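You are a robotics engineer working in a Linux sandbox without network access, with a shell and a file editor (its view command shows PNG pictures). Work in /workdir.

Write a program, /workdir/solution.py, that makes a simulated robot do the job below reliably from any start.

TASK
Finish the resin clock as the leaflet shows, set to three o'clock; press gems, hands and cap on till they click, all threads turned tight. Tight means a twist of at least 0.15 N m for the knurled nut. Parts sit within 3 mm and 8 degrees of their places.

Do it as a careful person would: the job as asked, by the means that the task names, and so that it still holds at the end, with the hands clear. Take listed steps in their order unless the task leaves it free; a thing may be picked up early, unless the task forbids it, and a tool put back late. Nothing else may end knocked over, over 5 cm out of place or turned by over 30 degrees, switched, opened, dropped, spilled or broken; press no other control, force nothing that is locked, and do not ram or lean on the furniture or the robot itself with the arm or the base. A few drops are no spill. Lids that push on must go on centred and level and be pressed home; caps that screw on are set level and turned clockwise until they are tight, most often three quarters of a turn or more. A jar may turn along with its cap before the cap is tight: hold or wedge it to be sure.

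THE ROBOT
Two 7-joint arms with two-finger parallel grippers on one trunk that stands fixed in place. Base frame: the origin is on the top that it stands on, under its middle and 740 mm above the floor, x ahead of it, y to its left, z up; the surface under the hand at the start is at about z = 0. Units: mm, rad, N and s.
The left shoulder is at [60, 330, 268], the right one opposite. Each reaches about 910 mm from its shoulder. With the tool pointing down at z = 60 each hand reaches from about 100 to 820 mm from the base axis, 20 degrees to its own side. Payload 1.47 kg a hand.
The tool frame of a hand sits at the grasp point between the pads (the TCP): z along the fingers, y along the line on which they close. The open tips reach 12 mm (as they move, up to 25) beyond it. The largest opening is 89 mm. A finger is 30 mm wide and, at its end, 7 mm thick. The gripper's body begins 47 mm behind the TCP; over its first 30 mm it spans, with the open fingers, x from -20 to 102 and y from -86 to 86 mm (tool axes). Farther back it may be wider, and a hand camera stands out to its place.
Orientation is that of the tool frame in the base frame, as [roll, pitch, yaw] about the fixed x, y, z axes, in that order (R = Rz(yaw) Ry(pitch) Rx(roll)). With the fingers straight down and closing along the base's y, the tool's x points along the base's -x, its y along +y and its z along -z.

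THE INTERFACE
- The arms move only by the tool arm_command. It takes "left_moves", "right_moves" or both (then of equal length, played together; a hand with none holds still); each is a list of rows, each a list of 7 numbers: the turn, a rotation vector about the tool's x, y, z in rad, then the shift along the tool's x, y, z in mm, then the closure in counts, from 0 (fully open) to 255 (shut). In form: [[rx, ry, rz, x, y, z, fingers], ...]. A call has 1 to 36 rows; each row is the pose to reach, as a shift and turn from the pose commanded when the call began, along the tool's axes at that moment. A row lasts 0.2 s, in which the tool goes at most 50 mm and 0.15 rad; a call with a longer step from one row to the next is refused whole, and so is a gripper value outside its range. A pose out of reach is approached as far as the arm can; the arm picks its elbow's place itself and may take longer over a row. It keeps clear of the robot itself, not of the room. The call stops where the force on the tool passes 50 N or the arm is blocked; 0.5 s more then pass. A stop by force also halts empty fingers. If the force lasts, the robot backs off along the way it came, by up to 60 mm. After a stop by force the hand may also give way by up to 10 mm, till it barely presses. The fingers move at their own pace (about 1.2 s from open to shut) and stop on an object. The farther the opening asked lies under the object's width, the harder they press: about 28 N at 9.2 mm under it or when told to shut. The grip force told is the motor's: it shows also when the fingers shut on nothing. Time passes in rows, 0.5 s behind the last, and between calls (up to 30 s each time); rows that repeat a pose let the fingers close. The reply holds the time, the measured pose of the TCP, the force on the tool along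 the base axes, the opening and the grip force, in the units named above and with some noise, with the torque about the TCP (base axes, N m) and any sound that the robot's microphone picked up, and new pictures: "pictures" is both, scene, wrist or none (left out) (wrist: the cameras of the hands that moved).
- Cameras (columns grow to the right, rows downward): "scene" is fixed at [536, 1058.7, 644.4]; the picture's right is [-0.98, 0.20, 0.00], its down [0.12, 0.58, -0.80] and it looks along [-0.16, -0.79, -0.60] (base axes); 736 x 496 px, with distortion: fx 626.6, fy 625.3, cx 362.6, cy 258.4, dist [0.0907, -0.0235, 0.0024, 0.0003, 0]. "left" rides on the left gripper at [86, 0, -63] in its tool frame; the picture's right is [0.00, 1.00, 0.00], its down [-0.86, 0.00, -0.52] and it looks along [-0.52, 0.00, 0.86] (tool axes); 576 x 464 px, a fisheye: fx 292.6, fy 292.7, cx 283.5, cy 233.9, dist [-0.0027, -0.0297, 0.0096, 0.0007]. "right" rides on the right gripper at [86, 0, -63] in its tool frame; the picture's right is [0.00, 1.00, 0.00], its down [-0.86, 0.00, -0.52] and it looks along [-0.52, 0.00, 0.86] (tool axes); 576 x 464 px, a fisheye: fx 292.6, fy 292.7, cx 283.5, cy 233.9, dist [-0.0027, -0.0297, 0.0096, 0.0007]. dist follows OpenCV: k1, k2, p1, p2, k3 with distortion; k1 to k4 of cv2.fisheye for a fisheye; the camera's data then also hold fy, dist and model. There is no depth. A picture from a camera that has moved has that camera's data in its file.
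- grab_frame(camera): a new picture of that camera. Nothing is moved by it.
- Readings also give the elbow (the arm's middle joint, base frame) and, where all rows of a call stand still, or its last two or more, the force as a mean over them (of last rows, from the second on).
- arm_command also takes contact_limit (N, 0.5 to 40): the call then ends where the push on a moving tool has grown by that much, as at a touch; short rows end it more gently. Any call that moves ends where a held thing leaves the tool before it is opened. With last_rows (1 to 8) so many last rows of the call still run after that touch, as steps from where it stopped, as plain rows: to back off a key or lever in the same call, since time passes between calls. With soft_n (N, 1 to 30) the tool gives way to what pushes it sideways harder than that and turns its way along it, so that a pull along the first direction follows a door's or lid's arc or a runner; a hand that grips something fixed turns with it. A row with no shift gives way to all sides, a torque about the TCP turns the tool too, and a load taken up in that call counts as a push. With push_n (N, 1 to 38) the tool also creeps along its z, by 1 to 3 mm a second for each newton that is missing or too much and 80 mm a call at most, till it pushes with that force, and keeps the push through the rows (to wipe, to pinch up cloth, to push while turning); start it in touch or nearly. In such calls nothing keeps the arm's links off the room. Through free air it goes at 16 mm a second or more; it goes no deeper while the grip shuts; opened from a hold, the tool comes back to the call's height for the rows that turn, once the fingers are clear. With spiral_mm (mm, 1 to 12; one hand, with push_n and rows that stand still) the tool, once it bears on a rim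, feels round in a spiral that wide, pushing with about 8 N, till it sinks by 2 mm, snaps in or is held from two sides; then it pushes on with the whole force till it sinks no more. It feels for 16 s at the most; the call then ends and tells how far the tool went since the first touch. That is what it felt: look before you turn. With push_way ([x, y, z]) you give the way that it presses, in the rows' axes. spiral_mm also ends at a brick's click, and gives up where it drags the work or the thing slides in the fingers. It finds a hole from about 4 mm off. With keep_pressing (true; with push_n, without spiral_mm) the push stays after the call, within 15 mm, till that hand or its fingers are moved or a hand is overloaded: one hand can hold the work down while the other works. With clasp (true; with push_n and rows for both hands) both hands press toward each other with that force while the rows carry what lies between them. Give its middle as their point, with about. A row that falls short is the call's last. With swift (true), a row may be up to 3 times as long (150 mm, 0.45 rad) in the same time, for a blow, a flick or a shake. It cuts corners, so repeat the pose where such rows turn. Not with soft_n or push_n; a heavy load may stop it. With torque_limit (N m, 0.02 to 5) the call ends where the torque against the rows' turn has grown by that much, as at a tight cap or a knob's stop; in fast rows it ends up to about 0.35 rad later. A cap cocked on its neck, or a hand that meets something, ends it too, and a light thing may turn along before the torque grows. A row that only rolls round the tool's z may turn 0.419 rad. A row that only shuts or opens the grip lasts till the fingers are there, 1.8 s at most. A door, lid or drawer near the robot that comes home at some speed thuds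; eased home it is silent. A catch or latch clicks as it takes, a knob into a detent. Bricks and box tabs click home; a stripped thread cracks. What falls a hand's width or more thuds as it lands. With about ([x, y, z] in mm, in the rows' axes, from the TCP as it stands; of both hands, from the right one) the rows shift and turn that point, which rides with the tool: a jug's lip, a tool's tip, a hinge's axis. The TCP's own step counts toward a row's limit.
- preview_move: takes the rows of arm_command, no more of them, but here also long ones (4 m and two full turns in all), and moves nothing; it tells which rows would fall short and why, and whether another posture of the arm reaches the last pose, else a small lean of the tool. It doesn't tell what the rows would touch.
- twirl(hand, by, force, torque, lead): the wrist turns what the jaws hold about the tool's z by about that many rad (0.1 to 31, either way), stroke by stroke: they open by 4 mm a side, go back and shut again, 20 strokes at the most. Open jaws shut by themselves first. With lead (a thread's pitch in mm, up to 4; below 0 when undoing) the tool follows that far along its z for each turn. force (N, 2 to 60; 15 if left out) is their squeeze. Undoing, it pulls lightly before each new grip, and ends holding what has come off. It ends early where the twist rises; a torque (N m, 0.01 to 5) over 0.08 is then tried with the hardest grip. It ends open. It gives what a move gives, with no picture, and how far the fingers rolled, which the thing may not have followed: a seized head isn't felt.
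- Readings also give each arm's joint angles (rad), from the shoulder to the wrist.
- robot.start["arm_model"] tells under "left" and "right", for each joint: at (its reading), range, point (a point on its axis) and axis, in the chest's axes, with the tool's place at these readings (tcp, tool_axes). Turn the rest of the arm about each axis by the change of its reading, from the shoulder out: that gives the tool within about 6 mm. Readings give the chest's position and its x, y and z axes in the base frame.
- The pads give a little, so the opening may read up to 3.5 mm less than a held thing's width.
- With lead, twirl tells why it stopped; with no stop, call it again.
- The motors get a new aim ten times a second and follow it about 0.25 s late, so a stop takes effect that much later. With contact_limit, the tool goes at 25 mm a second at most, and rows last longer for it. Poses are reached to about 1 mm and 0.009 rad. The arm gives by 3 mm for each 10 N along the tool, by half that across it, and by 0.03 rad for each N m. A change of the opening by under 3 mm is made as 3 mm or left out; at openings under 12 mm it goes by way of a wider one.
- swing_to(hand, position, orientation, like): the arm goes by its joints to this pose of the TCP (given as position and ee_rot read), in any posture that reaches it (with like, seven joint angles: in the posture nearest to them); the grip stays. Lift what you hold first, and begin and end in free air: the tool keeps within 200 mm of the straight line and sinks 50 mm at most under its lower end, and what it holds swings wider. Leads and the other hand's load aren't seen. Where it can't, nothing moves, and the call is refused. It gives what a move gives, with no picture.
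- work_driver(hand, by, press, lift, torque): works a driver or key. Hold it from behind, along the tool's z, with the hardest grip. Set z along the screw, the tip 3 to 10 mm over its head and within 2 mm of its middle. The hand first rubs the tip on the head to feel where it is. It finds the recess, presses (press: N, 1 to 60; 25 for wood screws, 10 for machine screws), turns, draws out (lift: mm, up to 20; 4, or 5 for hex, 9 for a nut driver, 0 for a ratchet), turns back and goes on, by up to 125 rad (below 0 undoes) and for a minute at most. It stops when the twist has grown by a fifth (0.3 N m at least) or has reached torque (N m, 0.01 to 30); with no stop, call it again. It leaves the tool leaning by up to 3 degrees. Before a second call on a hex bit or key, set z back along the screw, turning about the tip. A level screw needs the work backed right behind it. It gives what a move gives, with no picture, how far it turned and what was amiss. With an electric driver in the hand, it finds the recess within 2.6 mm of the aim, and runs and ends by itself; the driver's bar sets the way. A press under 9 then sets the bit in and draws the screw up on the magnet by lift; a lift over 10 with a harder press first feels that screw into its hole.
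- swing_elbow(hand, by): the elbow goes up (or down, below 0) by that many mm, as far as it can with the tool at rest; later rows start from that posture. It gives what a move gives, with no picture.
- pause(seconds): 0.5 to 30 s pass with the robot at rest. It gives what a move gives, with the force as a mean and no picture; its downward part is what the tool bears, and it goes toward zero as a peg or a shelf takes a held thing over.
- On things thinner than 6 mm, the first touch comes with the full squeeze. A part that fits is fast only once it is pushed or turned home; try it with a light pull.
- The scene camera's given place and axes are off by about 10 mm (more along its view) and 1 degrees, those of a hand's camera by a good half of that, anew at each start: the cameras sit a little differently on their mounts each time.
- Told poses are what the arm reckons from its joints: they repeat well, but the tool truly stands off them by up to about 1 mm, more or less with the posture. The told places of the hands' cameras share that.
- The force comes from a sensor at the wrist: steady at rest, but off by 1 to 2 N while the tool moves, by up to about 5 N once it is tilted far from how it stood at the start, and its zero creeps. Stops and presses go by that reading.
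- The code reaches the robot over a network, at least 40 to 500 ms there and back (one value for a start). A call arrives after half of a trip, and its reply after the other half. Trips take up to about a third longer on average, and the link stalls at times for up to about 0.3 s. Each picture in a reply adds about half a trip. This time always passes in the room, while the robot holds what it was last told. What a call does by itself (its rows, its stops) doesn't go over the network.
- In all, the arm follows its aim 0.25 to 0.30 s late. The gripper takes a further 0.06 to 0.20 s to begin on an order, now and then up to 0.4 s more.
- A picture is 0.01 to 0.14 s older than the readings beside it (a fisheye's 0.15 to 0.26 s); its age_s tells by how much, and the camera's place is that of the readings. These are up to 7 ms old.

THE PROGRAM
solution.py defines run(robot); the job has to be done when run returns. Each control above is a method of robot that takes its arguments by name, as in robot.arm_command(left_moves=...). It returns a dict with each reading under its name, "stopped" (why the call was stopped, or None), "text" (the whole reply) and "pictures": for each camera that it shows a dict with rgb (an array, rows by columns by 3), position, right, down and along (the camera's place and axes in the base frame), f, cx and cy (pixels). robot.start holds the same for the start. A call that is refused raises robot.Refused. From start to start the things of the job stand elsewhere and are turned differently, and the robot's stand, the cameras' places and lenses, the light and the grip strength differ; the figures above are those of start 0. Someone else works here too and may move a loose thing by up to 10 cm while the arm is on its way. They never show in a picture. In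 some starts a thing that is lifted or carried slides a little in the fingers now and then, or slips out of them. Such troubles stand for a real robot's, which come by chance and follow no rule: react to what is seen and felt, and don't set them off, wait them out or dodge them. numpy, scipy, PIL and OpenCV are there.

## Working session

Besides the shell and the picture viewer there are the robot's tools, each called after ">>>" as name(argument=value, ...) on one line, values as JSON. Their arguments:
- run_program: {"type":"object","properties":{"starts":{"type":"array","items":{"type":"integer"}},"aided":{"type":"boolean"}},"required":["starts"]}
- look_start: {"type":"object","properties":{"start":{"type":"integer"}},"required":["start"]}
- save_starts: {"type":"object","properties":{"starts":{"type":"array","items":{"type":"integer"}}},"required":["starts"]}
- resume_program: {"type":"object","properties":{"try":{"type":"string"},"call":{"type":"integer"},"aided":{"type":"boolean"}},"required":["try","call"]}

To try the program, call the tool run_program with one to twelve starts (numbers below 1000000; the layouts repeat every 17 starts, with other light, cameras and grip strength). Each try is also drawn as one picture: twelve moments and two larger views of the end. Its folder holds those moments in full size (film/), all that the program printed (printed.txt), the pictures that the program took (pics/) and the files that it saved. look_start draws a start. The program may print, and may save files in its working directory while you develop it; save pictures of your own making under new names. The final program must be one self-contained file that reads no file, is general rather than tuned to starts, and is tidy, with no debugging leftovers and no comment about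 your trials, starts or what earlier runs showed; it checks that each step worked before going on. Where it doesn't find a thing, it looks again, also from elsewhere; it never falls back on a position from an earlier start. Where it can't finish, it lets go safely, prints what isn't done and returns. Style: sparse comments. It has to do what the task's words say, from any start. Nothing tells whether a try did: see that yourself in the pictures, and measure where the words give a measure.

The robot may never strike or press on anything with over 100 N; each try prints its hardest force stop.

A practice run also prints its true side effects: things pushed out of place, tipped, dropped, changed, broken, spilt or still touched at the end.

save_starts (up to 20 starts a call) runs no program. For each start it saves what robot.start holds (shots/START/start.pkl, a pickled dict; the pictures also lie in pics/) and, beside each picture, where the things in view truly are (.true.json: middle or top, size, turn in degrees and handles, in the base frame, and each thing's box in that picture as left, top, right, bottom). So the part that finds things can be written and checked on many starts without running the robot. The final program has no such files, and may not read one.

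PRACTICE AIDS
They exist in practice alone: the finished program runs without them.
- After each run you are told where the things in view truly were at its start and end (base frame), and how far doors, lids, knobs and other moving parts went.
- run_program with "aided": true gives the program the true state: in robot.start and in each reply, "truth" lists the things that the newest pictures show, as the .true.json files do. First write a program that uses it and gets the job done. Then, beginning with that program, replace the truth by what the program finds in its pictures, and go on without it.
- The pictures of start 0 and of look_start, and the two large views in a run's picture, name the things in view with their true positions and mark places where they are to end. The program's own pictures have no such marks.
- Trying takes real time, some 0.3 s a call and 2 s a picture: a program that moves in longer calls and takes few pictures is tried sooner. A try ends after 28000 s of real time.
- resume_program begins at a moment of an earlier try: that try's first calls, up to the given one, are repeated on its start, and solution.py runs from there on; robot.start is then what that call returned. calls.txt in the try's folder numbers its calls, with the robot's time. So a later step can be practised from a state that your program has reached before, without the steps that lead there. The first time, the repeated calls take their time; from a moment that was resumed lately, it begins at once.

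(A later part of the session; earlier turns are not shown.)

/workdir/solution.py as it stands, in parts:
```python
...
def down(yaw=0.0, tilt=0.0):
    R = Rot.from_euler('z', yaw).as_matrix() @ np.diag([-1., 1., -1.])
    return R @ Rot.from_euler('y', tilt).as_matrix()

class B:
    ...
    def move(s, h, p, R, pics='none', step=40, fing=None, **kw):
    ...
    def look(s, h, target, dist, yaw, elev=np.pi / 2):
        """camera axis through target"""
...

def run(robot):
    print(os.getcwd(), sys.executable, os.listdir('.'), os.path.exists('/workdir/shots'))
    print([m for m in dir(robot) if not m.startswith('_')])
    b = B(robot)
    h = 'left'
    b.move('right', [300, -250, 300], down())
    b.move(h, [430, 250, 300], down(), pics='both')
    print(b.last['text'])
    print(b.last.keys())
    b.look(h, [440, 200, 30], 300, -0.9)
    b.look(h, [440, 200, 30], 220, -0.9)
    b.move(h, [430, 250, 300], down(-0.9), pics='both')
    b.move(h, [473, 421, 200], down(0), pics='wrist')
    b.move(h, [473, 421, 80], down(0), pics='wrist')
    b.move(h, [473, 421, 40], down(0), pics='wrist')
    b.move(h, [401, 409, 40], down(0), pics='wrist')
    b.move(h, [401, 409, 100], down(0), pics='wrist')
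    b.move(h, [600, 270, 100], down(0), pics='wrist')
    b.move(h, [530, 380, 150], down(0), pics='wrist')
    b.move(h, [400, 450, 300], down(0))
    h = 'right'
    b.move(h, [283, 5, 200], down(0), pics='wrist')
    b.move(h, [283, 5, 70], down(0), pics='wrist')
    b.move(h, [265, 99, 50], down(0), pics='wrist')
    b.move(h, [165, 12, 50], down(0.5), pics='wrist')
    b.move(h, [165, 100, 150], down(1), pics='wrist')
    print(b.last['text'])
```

```bash
cd /workdir; ls -R runs/003_start13 | head -90; head -c 3500 runs/003_start13/printed.txt; cat runs/003_start13/calls.txt | cut -c1-200
```

```text
runs/003_start13:
calls.txt
film
film.png
pics
printed.txt
solution.py

runs/003_start13/film:
00_0s.png
01_5s.png
02_5s.png
03_12s.png
04_19s.png
05_19s.png
06_26s.png
07_26s.png
08_33s.png
09_39s.png
10_39s.png
11_41s.png

runs/003_start13/pics:
000_left.json
000_left.png
000_right.json
000_right.png
000_scene.json
000_scene.png
002_left.json
002_left.png
002_scene.json
002_scene.png
003_left.json
003_left.png
004_left.json
004_left.png
005_left.json
005_left.png
005_scene.json
005_scene.png
006_left.json
006_left.png
007_left.json
007_left.png
008_left.json
008_left.png
010_left.json
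010_left.png
011_left.json
011_left.png
012_left.json
012_left.png
014_left.json
014_left.png
016_right.json
016_right.png
018_right.json
018_right.png
019_right.json
019_right.png
020_right.json
020_right.png
022_right.json
022_right.png
['Refused', 'start']
right move [ 300 -250  300] err [ 0.4 -0.4 -0.1] [ 0. -0. -0.] None 2.7
left move [430 250 300] err [-0.8 -0.1  0.6] [0.001 0.    0.002] None 5.0
t: 5.0
left_position: [429.2, 249.9, 300.6]
left_ee_rot: [3.141, 0.0, -3.14]
left_wrist_force: [0.0, 0.2, 0.1]
left_mean force: [-0.02, -0.45, 0.04]
left_wrist_torque: [-0.03, 0.01, 0.0]
left_finger_gap: 88.7
left_grip_force: 0.2
left_joint angles: [-1.005, -0.674, 0.918, 2.145, 0.522, 1.464, 2.873]
left_elbow: [10.9, 174.1, 516.9]
right_position: [300.4, -250.5, 299.9]
right_ee_rot: [-3.142, 0.0, -3.142]
right_wrist_force: [0.1, 0.1, 0.1]
right_mean force: [0.02, 0.03, 0.13]
right_wrist_torque: [0.0, 0.01, 0.0]
right_finger_gap: 88.7
right_grip_force: 0.1
right_joint angles: [0.417, -0.796, -0.066, 2.485, -0.047, 1.452, -2.766]
right_elbow: [-97.1, -403.0, 509.9]
left joints allow a turn about the tool's z of: [6.283, -0.873]
chest position: [-0.1, 0.0, 267.9]
chest axes: [[1.0, 0.0, 0.0], [0.0, 1.0, 0.0], [0.0, 0.0, 1.0]]
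dict_keys(['stopped', 'text', 't', 'left_position', 'left_ee_rot', 'left_wrist_force', 'left_mean force', 'left_wrist_torque', 'left_finger_gap', 'left_grip_force', 'left_joint angles', 'left_elbow', 'right_position', 'right_ee_rot', 'right_wrist_force', 'right_mean force', 'right_wrist_torque', 'right_finger_gap', 'right_grip_force', 'right_joint angles', 'right_elbow', "left joints allow a turn about the tool's z of", 'chest position', 'chest axes', 'truth', 'pictures'])
left move [465.5 167.8 231.6] err [ 1.  -0.1 -0.5] [-0.003 -0.    -0.005] None 8.2
left move [465.5 167.8 151.6] err [-0.5 -0.1  0.2] [ 0.     0.004 -0.003] None 9.9
left move [430 250 300] err [-1.3 -0.3  0.3] [ 0.001 -0.006  0.002] None 12.2
left move [473 421 200] err [-0.4  0.6 -0.6] [0.004 0.003 0.002] None 15.0
left move [473 421  80] err [ 0.4 -0.8  0.3] [0.001 0.    0.002] None 16.9
left move [473 421  40] err [ 0.1  0.5 -0.4] [0.001 0.    0.004] None 18.5
left move [401 409  40] err [-0.1  0.5  0.6] [-0.007  0.002 -0.006] None 20.2
left move [401 409 100] err [-0.5 -1.2 -0.2] [-0.001 -0.005  0.004] None 22.0
left move [600 270 100] err [ 0.1  0.5 -1.2] [0.002 0.002 0.001] None 26.0
left move [530 380 150] err [-0.2 -0.1 -0.1] [0.002 0.    0.001] None 28.1
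left move [400 450 300] err [0.2 0.8 0.2] [0.002 0.002 0.001] None 30.5
right move [283   5 200] err [-0.1  0.4  0.4] [0.    0.    0.002] None 33.1
right move [283   5  70] err [-0.8 -1.  -0.3] [ 0. -0. -0.] None 35.2
right move [265  99  50] err [ 0.6 -0.2 -0.6] [ 0. -0. -0.] None 37.1
right move [165  12  50] err [0.1 0.  0.2] [ 0.001 -0.001 -0.   ] None 39.1
right move [165 100 150] err [  0.4 -44.3 -50.9] [ 0.     0.    -0.254] None 40.6
t: 40.6
left_position: [400.5, 450.7, 300.2]
left_ee_rot: [3.138, 0.0, -3.141]
left_wrist_force: [0.1, -0.2, 0.1]
left_wrist_torque: [0.03, 0.02, 0.0]
left_finger_gap: 88.7
left_grip_force: 0.0
left_joint angles: [-1.726, -0.909, 0.934, 2.169, 0.686, 1.611, 2.142]
left_elbow: [134.1, 127.1, 472.9]
right_position: [165.4, 55.7, 99.1]
right_ee_rot: [3.141, 0.0, -2.396]
right_wrist_force: [-0.3, 0.3, -0.1]
right_wrist_torque: [-0.05, -0.02, 0.01]
right_finger_gap: 88.7
right_grip_force: 0.1
right_joint angles: [0.668, -0.023, 0.637, 2.475, 0.019, 0.686, -2.595]
right_elbow: [69.0, -282.9, 562.0]
right hand out of reach, approached as1 2.7 s arm_command
2 5.0 s arm_command
3 8.2 s arm_command
4 9.9 s arm_command
5 12.2 s arm_command
6 15.0 s arm_command
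7 16.9 s arm_command
8 18.5 s arm_command
9 20.2 s arm_command
10 22.0 s arm_command
11 26.0 s arm_command
12 28.1 s arm_command
13 30.5 s arm_command
14 33.1 s arm_command
15 35.2 s arm_command
16 37.1 s arm_command
17 39.1 s arm_command
18 40.6 s arm_command
```

View /workdir/runs/003_start13/film.png

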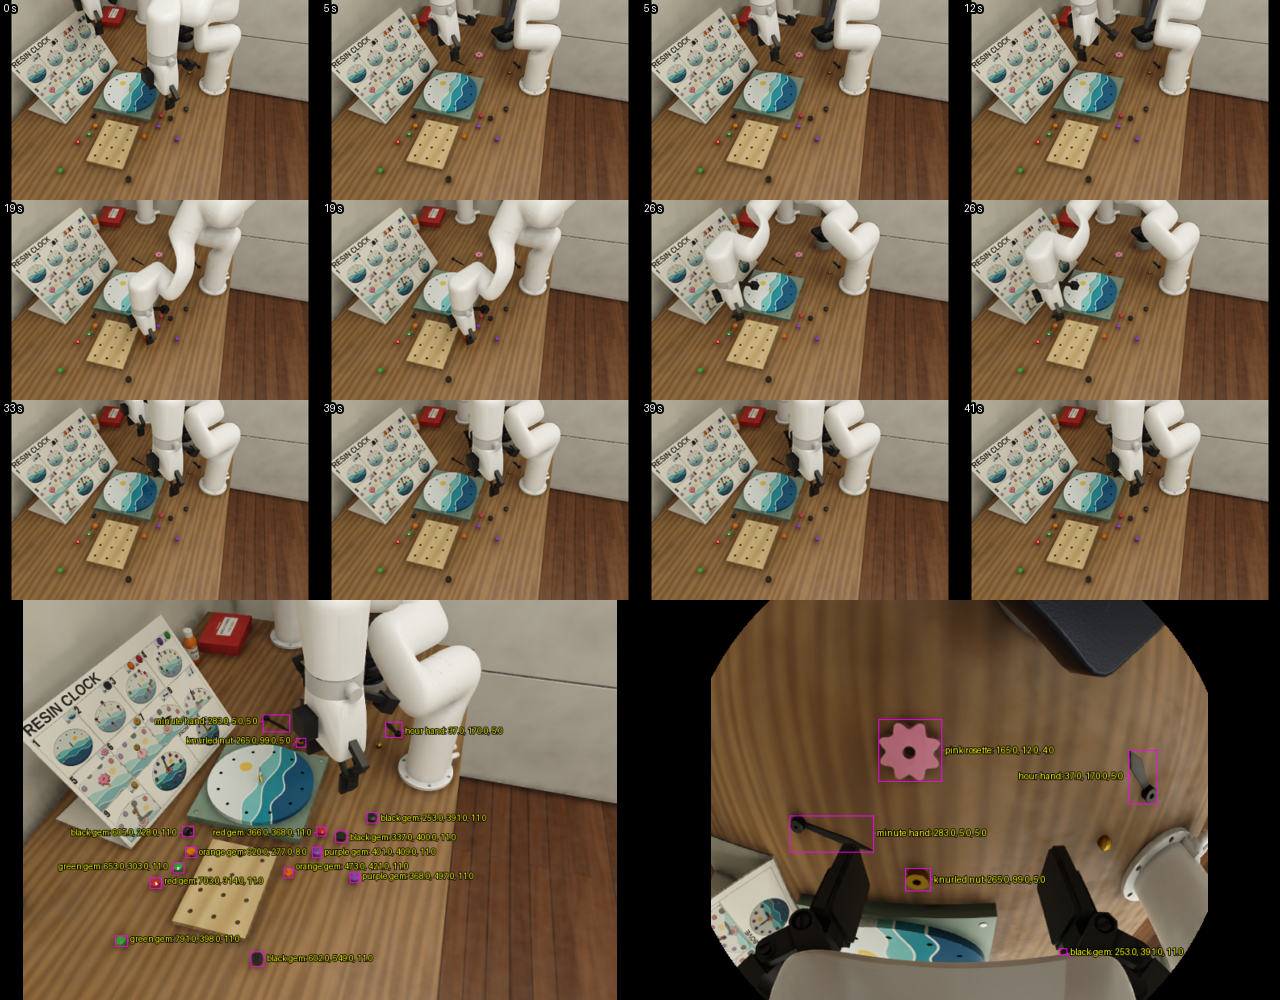

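```bash
cd /workdir; cat > mont.py <<'EOF'
import cv2,numpy as np,sys
def mont(files,out,cols=3,scale=1.0,crop=None):
    ims=[]
    for f in files:
        im=cv2.imread(f) if isinstance(f,str) else f
        if crop: im=im[crop[1]:crop[3],crop[0]:crop[2]]
        im=cv2.resize(im,None,fx=scale,fy=scale,interpolation=cv2.INTER_CUBIC)
        if isinstance(f,str): cv2.putText(im,f.split('/')[-1][:-4],(5,18),0,.6,(0,255,255),1)
        ims.append(im)
    h=max(i.shape[0] for i in ims); w=max(i.shape[1] for i in ims)
    ims=[cv2.copyMakeBorder(i,0,h-i.shape[0],0,w-i.shape[1],0) for i in ims]
    while len(ims)%cols: ims.append(np.zeros_like(ims[0]))
    cv2.imwrite(out,np.vstack([np.hstack(ims[i:i+cols]) for i in range(0,len(ims),cols)]))
if __name__=='__main__':
    crop=None if sys.argv[4]=='-' else [int(x) for x in sys.argv[4].split(',')]
    mont(sys.argv[5:],sys.argv[1],int(sys.argv[2]),float(sys.argv[3]),crop)
EOF
P=runs/003_start13/pics; python3 mont.py v/a.png 3 1 - $P/00[3-8]_left.png $P/01[0-2]_left.png; python3 mont.py v/b.png 3 1 - $P/014_left.png $P/01[6-9]_right.png $P/020_right.png
```

```text
(no output)
```

View /workdir/v/a.png

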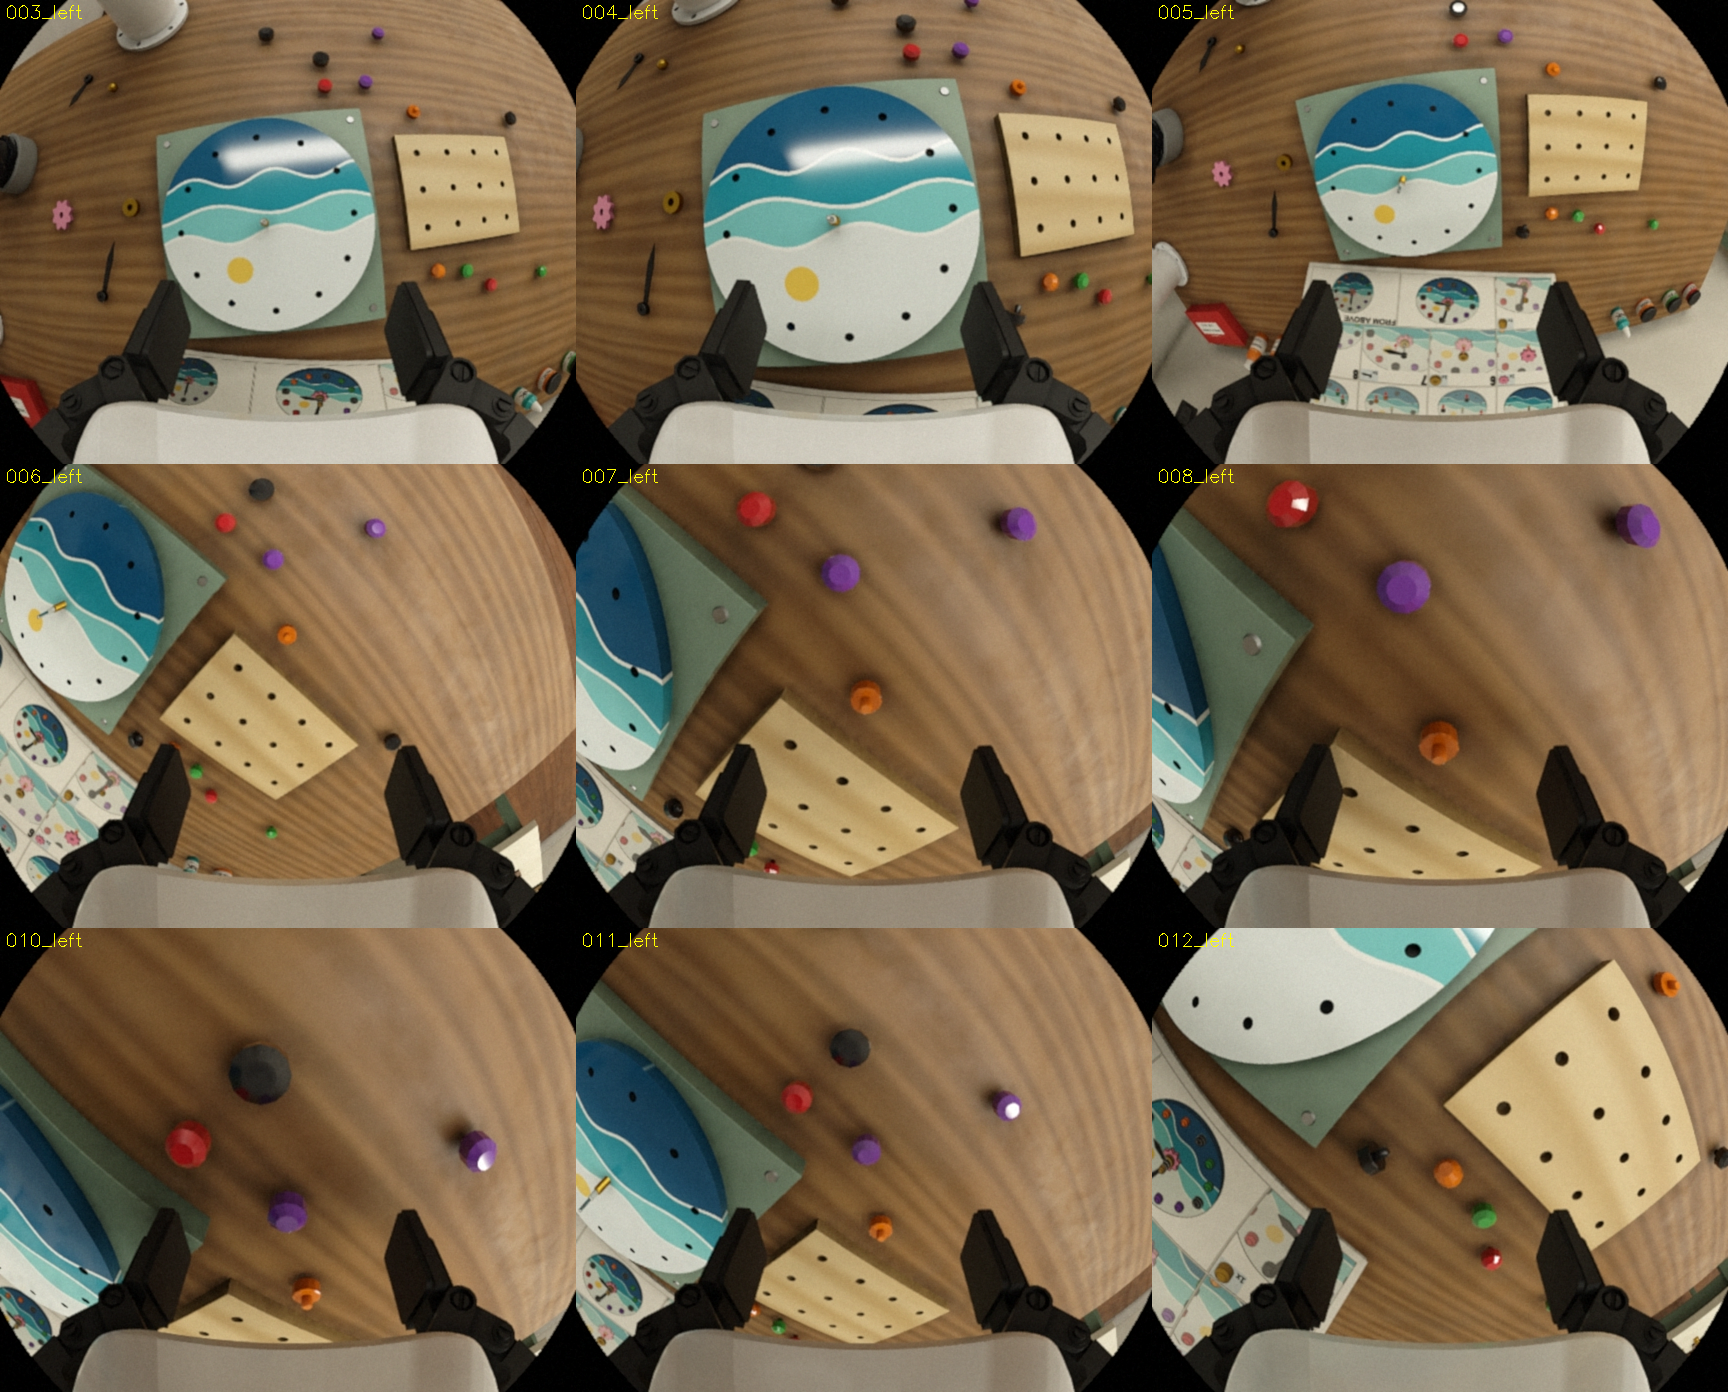

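View /workdir/v/b.png

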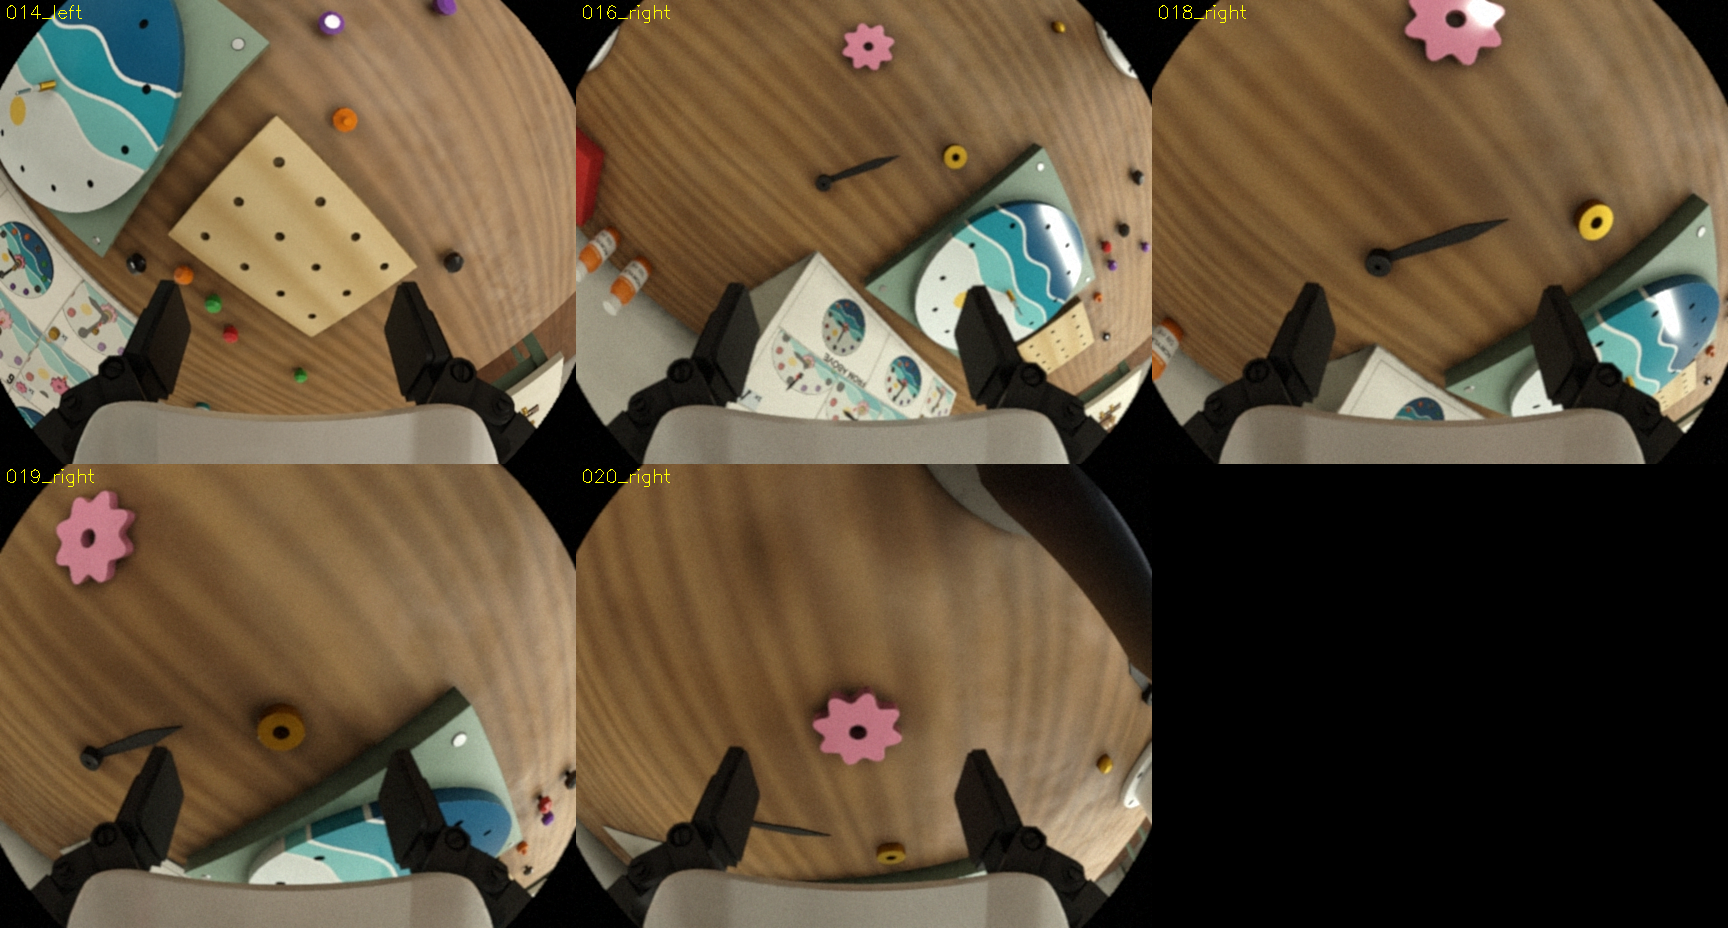

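```bash
cd /workdir; cat > cam.py <<'EOF'
import numpy as np, cv2, json
from scipy.spatial.transform import Rotation as Rot
class Cam:
    def __init__(s,d,rgb=None):
        s.p=np.array(d['position'],float); R=np.array([d['right'],d['down'],d['along']],float).T
        u,_,vt=np.linalg.svd(R); s.R=u@vt
        s.fx,s.fy,s.cx,s.cy=d['f'],d['fy'],d['cx'],d['cy']; s.k=np.array(d['dist'],float); s.fish=d['model']=='fisheye'; s.rgb=rgb
    def proj(s,P):
        P=np.asarray(P,float); q=(P-s.p)@s.R
        x,y,z=q[...,0],q[...,1],q[...,2]
        if s.fish:
            r=np.hypot(x,y)+1e-12; t=np.arctan2(r,z); t2=t*t
            d=t*(1+t2*(s.k[0]+t2*(s.k[1]+t2*(s.k[2]+t2*s.k[3]))))/r
            return np.stack([s.cx+s.fx*x*d,s.cy+s.fy*y*d],-1)
        x=x/z;y=y/z;r2=x*x+y*y;k=s.k;c=1+r2*(k[0]+r2*(k[1]+r2*k[4]))
        return np.stack([s.cx+s.fx*(x*c+2*k[2]*x*y+k[3]*(r2+2*x*x)),s.cy+s.fy*(y*c+k[2]*(r2+2*y*y)+2*k[3]*x*y)],-1)
    def ray(s,uv):
        uv=np.asarray(uv,float); x=(uv[...,0]-s.cx)/s.fx; y=(uv[...,1]-s.cy)/s.fy
        if s.fish:
            d=np.hypot(x,y)+1e-12; t=d.copy()
            for _ in range(12):
                t2=t*t; t=d/(1+t2*(s.k[0]+t2*(s.k[1]+t2*(s.k[2]+t2*s.k[3]))))
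            v=np.stack([x/d*np.sin(t),y/d*np.sin(t),np.cos(t)],-1)
        else:
            u=cv2.undistortPoints(np.stack([x,y],-1).reshape(-1,1,2),np.eye(3),s.k).reshape(uv.shape)
            v=np.concatenate([u,np.ones(u.shape[:-1]+(1,))],-1); v/=np.linalg.norm(v,axis=-1,keepdims=True)
        return v@s.R.T
    def hit(s,uv,z):
        v=s.ray(uv); return s.p+v*((z-s.p[2])/v[...,2])[...,None]
def load(f):
    f=f.replace('.png','')
    return Cam(json.load(open(f+'.json')),cv2.imread(f+'.png')[...,::-1].copy())
def tri(obs):
    A=np.zeros((3,3));b=np.zeros(3)
    for c,uv in obs:
        v=c.ray(uv);M=np.eye(3)-np.outer(v,v);A+=M;b+=M@c.p
    P=np.linalg.solve(A,b)
    return P,[np.round(c.proj(P)-uv,1) for c,uv in obs]
def ortho(c,o,ex,ey,w,h,res):
    u,v=np.meshgrid(np.arange(int(w/res))*res-w/2,np.arange(int(h/res))*res-h/2)
    P=np.array(o,float)+u[...,None]*np.array(ex,float)+v[...,None]*np.array(ey,float)
    m=c.proj(P).astype(np.float32)
    return cv2.remap(c.rgb,m[...,0],m[...,1],cv2.INTER_CUBIC)
EOF
python3 -c "
from cam import *
P='runs/003_start13/pics/'
c3,c4,c5,c6,c12,c14=[load(P+n+'_left') for n in ('003','004','005','006','012','014')]
print('sun',tri([(c3,(240,270)),(c4,(801-576,284)),(c5,(1384-1152,214))]))
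print('h12',tri([(c3,(276,310)),(c4,(849-576,337)),(c5,(1414-1152,242)),(c12,(1197-1152,1002-928))]))
print('h11',tri([(c3,(319,294)),(c4,(906-576,316)),(c5,(1447-1152,231)),(c12,(1247-1152,1023-928))]))
print('h10',tri([(c3,(347,258)),(c4,(944-576,268)),(c5,(1471-1152,206)),(c12,(1326-1152,1007-928))]))
print('h6',tri([(c3,(256,137)),(c4,(824-576,110)),(c5,(1390-1152,103))]))
c16=load(P+'016_right'); c18=load(P+'018_right'); s=load(P+'000_scene')
print('leaf bl',c5.hit((1555-1152,274),0),c12.hit((1367-1152,1262-928),0),'br',c5.hit((1310-1152,263),0),c16.hit((818-576,252),0))
print(c14.hit([(277,116),(168,234),(313,337),(417,266)],15))
print(c14.hit([(279,161),(239,201),(205,236),(320,201),(355,236),(384,266),(312,316)],15))
"

```

```text
sun (array([429.84453983, 143.55281593,  37.41906247]), [array([ 0.5, -0.5]), array([1.6, 0.7]), array([-1.3,  0.1])])
h12 (array([487.96729946, 128.02508304,  21.03607778]), [array([0.7, 1.7]), array([2.7, 1.9]), array([-1.1, -2.7]), array([-1.9, -1.3])])
h11 (array([511.56614401, 171.36004983,  25.67596076]), [array([0.4, 0.9]), array([2.4, 1.7]), array([-0.9, -1.9]), array([-1.5, -1.1])])
h10 (array([510.89153698, 219.66495535,  28.30762885]), [array([0.7, 0.9]), array([2.5, 2.1]), array([-1.1, -1.7]), array([-0.7, -2.8])])
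h6 (array([356.20137274, 260.59058947,  32.17332052]), [array([0. , 0.7]), array([ 1.1, -0.7]), array([-0.9, -0.1])])
leaf bl [725.69984002 208.87938826   0.        ] [714.84438867 209.62918895   0.        ] br [387.15618898 -29.58543661   0.        ] [380.128755  -40.5819405   0.       ]
[[472.13562279 374.81404181  15.        ]
 [564.04899567 282.65492453  15.        ]
 [692.70216818 410.85107906  15.        ]
 [598.59065682 502.62141991  15.        ]]
[[504.2547851  376.01828079  15.        ]
 [535.13250877 345.84908427  15.        ]
 [565.94640367 315.27070811  15.        ]
 [535.18494203 406.49072055  15.        ]
 [565.92385358 437.25692662  15.        ]
 [597.3404128  468.76240137  15.        ]
 [658.85192567 407.49071822  15.        ]]
```

```bash
cd /workdir; python3 - <<'EOF'
s=open('solution.py').read()
s=s[:s.index('def run')]+'''def run(robot):
    b = B(robot)
    h = 'left'
    b.move('right', [300, -250, 300], down())
    b.move(h, [430, 250, 300], down())
    yaw = -0.94
    f = np.array([np.cos(yaw), np.sin(yaw), 0]); l = np.array([-f[1], f[0], 0])
    o = np.array([551, 87, 0.]); up = f * 0.5 + np.array([0, 0, .866])
    b.look(h, o + up * 150, 300, yaw, np.radians(35))
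    for v in (200, 125):
        for u in (150, 50, -50, -150):
            b.look(h, o + up * v + l * u, 165, yaw, np.radians(35))
        b.look(h, o + up * 150, 300, yaw, np.radians(35))
    for u in (130, 0, -130):
        b.look(h, o + up * 60 + l * u, 190, yaw, np.radians(45))
    b.move(h, [430, 250, 250], down(yaw))
    b.look(h, [421, 195, 55], 135, yaw, np.radians(25))
    b.look(h, [421, 195, 55], 135, yaw, np.radians(45))
    b.move(h, [430, 250, 200], down(0))
    b.look(h, [421, 195, 55], 135, 0, np.radians(25))
    b.move(h, [430, 350, 200], down(0))
    b.look(h, [473, 421, 10], 130, 0, np.radians(25))
    b.look(h, [602, 549, 10], 130, 0, np.radians(25))
    b.move(h, [600, 350, 200], down(0))
    b.look(h, [605, 228, 10], 130, -0.5, np.radians(50))
    b.look(h, [620, 277, 10], 130, 0, np.radians(35))
    b.move(h, [450, 500, 300], down(0))
    h = 'right'
    b.move(h, [283, 5, 200], down(0))
    b.look(h, [283, 5, 5], 130, 0, np.radians(25))
    b.move(h, [283, 5, 200], down(0.8))
    b.look(h, [265, 99, 5], 130, 0.8, np.radians(25))
    b.move(h, [150, 50, 150], down(1.3), pics='wrist')
    b.look(h, [37, 170, 5], 130, 1.8, np.radians(40))
    b.look(h, [100, 200, 5], 130, 1.5, np.radians(40))
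    print(b.last['text'])
'''
open('solution.py','w').write(s)
EOF
python3 -c "
from cam import *
c=load('runs/003_start13/pics/004_left'); print(c.hit((662-576,63),7))
s=load('runs/003_start13/pics/000_scene'); c=load('runs/003_start13/pics/005_left')
print(tri([(s,(190,28)),(c,(1552-1152,420))]))
"
```

```text
[127.66814448 213.06487533   7.        ]
(array([495.2007047 , 219.10638091, 376.51089795]), [array([22.7, 54.2]), array([-40.9, 123.2])])
```

>>> run_program(starts=[13], aided=true)

```text
start 13: the program ran to its end; ended at 80 s after 35 calls; force stops 0; side effects: none; picture: runs/004_start13/film.png
truly, at the start (base frame, mm): pink rosette middle [165.0, 12.0, 4.0], turned -163.0 degrees; red gem middle [703.0, 314.0, 11.0], turned -98.0 degrees; red gem middle [366.0, 368.0, 11.0], turned 60.0 degrees; black gem middle [253.0, 391.0, 11.0], turned 102.0 degrees; orange gem middle [473.0, 421.0, 11.0], turned -4.0 degrees; orange gem middle [620.0, 277.0, 8.0], turned 115.0 degrees; black gem middle [605.0, 228.0, 11.0], turned -154.0 degrees; green gem middle [653.0, 303.0, 11.0], turned -4.0 degrees; green gem middle [791.0, 398.0, 11.0], turned -17.0 degrees; black gem middle [602.0, 549.0, 11.0], turned 56.0 degrees; purple gem middle [401.0, 409.0, 11.0], turned 66.0 degrees; purple gem middle [368.0, 497.0, 11.0], turned 45.0 degrees; black gem middle [337.0, 400.0, 11.0], turned 179.0 degrees; knurled nut middle [265.0, 99.0, 5.0], turned -116.0 degrees; hour hand middle [37.0, 170.0, 5.0], turned -92.0 degrees; minute hand middle [283.0, 5.0, 5.0], turned 21.0 degrees
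truly, at the end (base frame, mm): pink rosette middle [165.0, 12.0, 4.0], turned -163.0 degrees; red gem middle [703.0, 314.0, 11.0], turned -98.0 degrees; red gem middle [366.0, 368.0, 11.0], turned 60.0 degrees; black gem middle [253.0, 391.0, 11.0], turned 102.0 degrees; orange gem middle [473.0, 421.0, 11.0], turned -4.0 degrees; orange gem middle [620.0, 277.0, 8.0], turned 115.0 degrees; black gem middle [605.0, 228.0, 11.0], turned -154.0 degrees; green gem middle [653.0, 303.0, 11.0], turned -4.0 degrees; green gem middle [791.0, 398.0, 11.0], turned -17.0 degrees; black gem middle [602.0, 549.0, 11.0], turned 56.0 degrees; purple gem middle [401.0, 409.0, 11.0], turned 66.0 degrees; purple gem middle [368.0, 497.0, 11.0], turned 45.0 degrees; black gem middle [337.0, 400.0, 11.0], turned 179.0 degrees; knurled nut middle [265.0, 99.0, 5.0], turned -116.0 degrees; hour hand middle [37.0, 170.0, 5.0], turned -92.0 degrees; minute hand middle [283.0, 5.0, 5.0], turned 21.0 degrees
.5] [-0.004  0.002 -0.006] None 35.4
left move [430 250 250] err [-0.6 -0.2  0.4] [ 0.002 -0.001  0.001] None 38.1
left move [411.7 207.8 107.7] err [-0.6  0.3  0.3] [ 0.002 -0.     0.001] None 40.3
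left move [422.8 192.5 109.9] err [ 1.  -0.2 -0.2] [-0.002  0.005  0.001] None 42.1
left move [430 250 200] err [-0.5  0.1 -0.6] [ 0.004 -0.005 -0.001] None 45.0
left move [405.2 195.  107.7] err [2.3 4.7 8.8] [-0.001  0.053 -0.001] None 46.8
left move [430 350 200] err [-1.1 -0.1  0. ] [ 0.002 -0.005  0.   ] None 49.0
left move [461.7 421.   60.6] err [-0.3 -0.4  0. ] [-0.001  0.008  0.001] None 51.7
left move [590.7 549.   60.6] err [-0.6  0.  -0.3] [-0.001 -0.002 -0.   ] None 54.0
left move [600 350 200] err [ 0.2 -0.1  0.6] [ 0.002 -0.004  0.004] None 56.7
left move [614.8 222.7  60.6] err [-1.2 -0.2 -1.3] [-0.002  0.008 -0.003] None 58.9
left move [617.6 277.   61.8] err [ 0.6 -0.4  0.6] [ 0.003 -0.004  0.002] None 61.2
left move [450 500 300] err [-0.2  1.2 -1. ] [-0.002 -0.002 -0.006] None 64.4
right move [283   5 200] err [-0.5  0.1  0.3] [ 0. -0. -0.] None 67.0
right move [271.7   5.   55.6] err [ 0.4 -0.6 -0.1] [-0.001 -0.003 -0.002] None 69.2
right move [283   5 200] err [-0.1  0.2 -0.2] [0.005 0.005 0.003] None 72.1
right move [257.1  90.9  55.6] err [ 0.2 -0.4 -0.3] [-0.007 -0.001 -0.001] None 74.7
right move [150  50 150] err [ 0.4 -0.2 -0.6] [ 0.004 -0.005  0.004] None 77.3
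right move [ 36.5 172.1  56.8] err [ 59.7 -65.9  49.1] [-0.172  0.003 -0.262] None 79.2
right move [100.2 202.2  56.8] err [ -3.2 -95.2  48.9] [-0.169  0.028  0.037] None 80.2
t: 80.2
left_position: [450.1, 501.0, 299.0]
left_ee_rot: [-3.14, 0.002, 3.136]
left_wrist_force: [0.0, -0.2, -0.2]
left_wrist_torque: [0.04, 0.0, 0.01]
left_finger_gap: 88.7
left_grip_force: 0.0
left_joint angles: [0.372, -0.244, -0.705, 2.028, -0.161, 1.302, 2.861]
left_elbow: [41.9, 373.1, 562.0]
right_position: [97.0, 107.0, 105.7]
right_ee_rot: [3.122, 0.159, -1.609]
right_wrist_force: [0.5, 0.2, 0.4]
right_wrist_torque: [-0.04, 0.07, 0.01]
right_finger_gap: 88.7
right_grip_force: 0.0
right_joint angles: [3.067, -0.297, -1.613, 2.456, -0.499, 0.569, -2.838]
right_elbow: [152.0, -284.0, 548.0]
right hand out of reach, approached as far as the arm can: row 1 (row 1: joint 1 at its end (1 is at the shoulder); short by 35.0 mm and 0.052 rad)
right joints allow a turn about the tool's z of: [6.283, -0.524]
chest position: [-0.1, 0.0, 267.9]
chest axes: [[1.0, 0.0, 0.0], [0.0, 1.0, 0.0], [0.0, 0.0, 1.0]]
```

```bash
cd /workdir; P=runs/004_start13/pics; ls $P/*.png | tr '\n' ' '; python3 - <<'EOF'
import glob,cv2
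from mont import mont
fs=sorted(glob.glob('runs/004_start13/pics/*.png'))[3:]
ims=[cv2.imread(f)[::-1,::-1].copy() for f in fs[:14]]
mont([ims[i] for i in (0,1,2,3,4,6,7,8,9,11,12,13)],'v/a.png',3,1)
mont(fs[14:],'v/b.png',3,1)
EOF
```

```text
runs/004_start13/pics/000_left.png runs/004_start13/pics/000_right.png runs/004_start13/pics/000_scene.png runs/004_start13/pics/004_left.png runs/004_start13/pics/005_left.png runs/004_start13/pics/007_left.png runs/004_start13/pics/008_left.png runs/004_start13/pics/009_left.png runs/004_start13/pics/011_left.png runs/004_start13/pics/012_left.png runs/004_start13/pics/013_left.png runs/004_start13/pics/015_left.png runs/004_start13/pics/016_left.png runs/004_start13/pics/017_left.png runs/004_start13/pics/019_left.png runs/004_start13/pics/020_left.png runs/004_start13/pics/021_left.png runs/004_start13/pics/024_left.png runs/004_start13/pics/025_left.png runs/004_start13/pics/028_left.png runs/004_start13/pics/031_left.png runs/004_start13/pics/032_left.png runs/004_start13/pics/035_left.png runs/004_start13/pics/036_left.png runs/004_start13/pics/040_right.png runs/004_start13/pics/043_right.png runs/004_start13/pics/044_right.png runs/004_start13/pics/046_right.png runs/004_start13/pics/047_right.png 
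```

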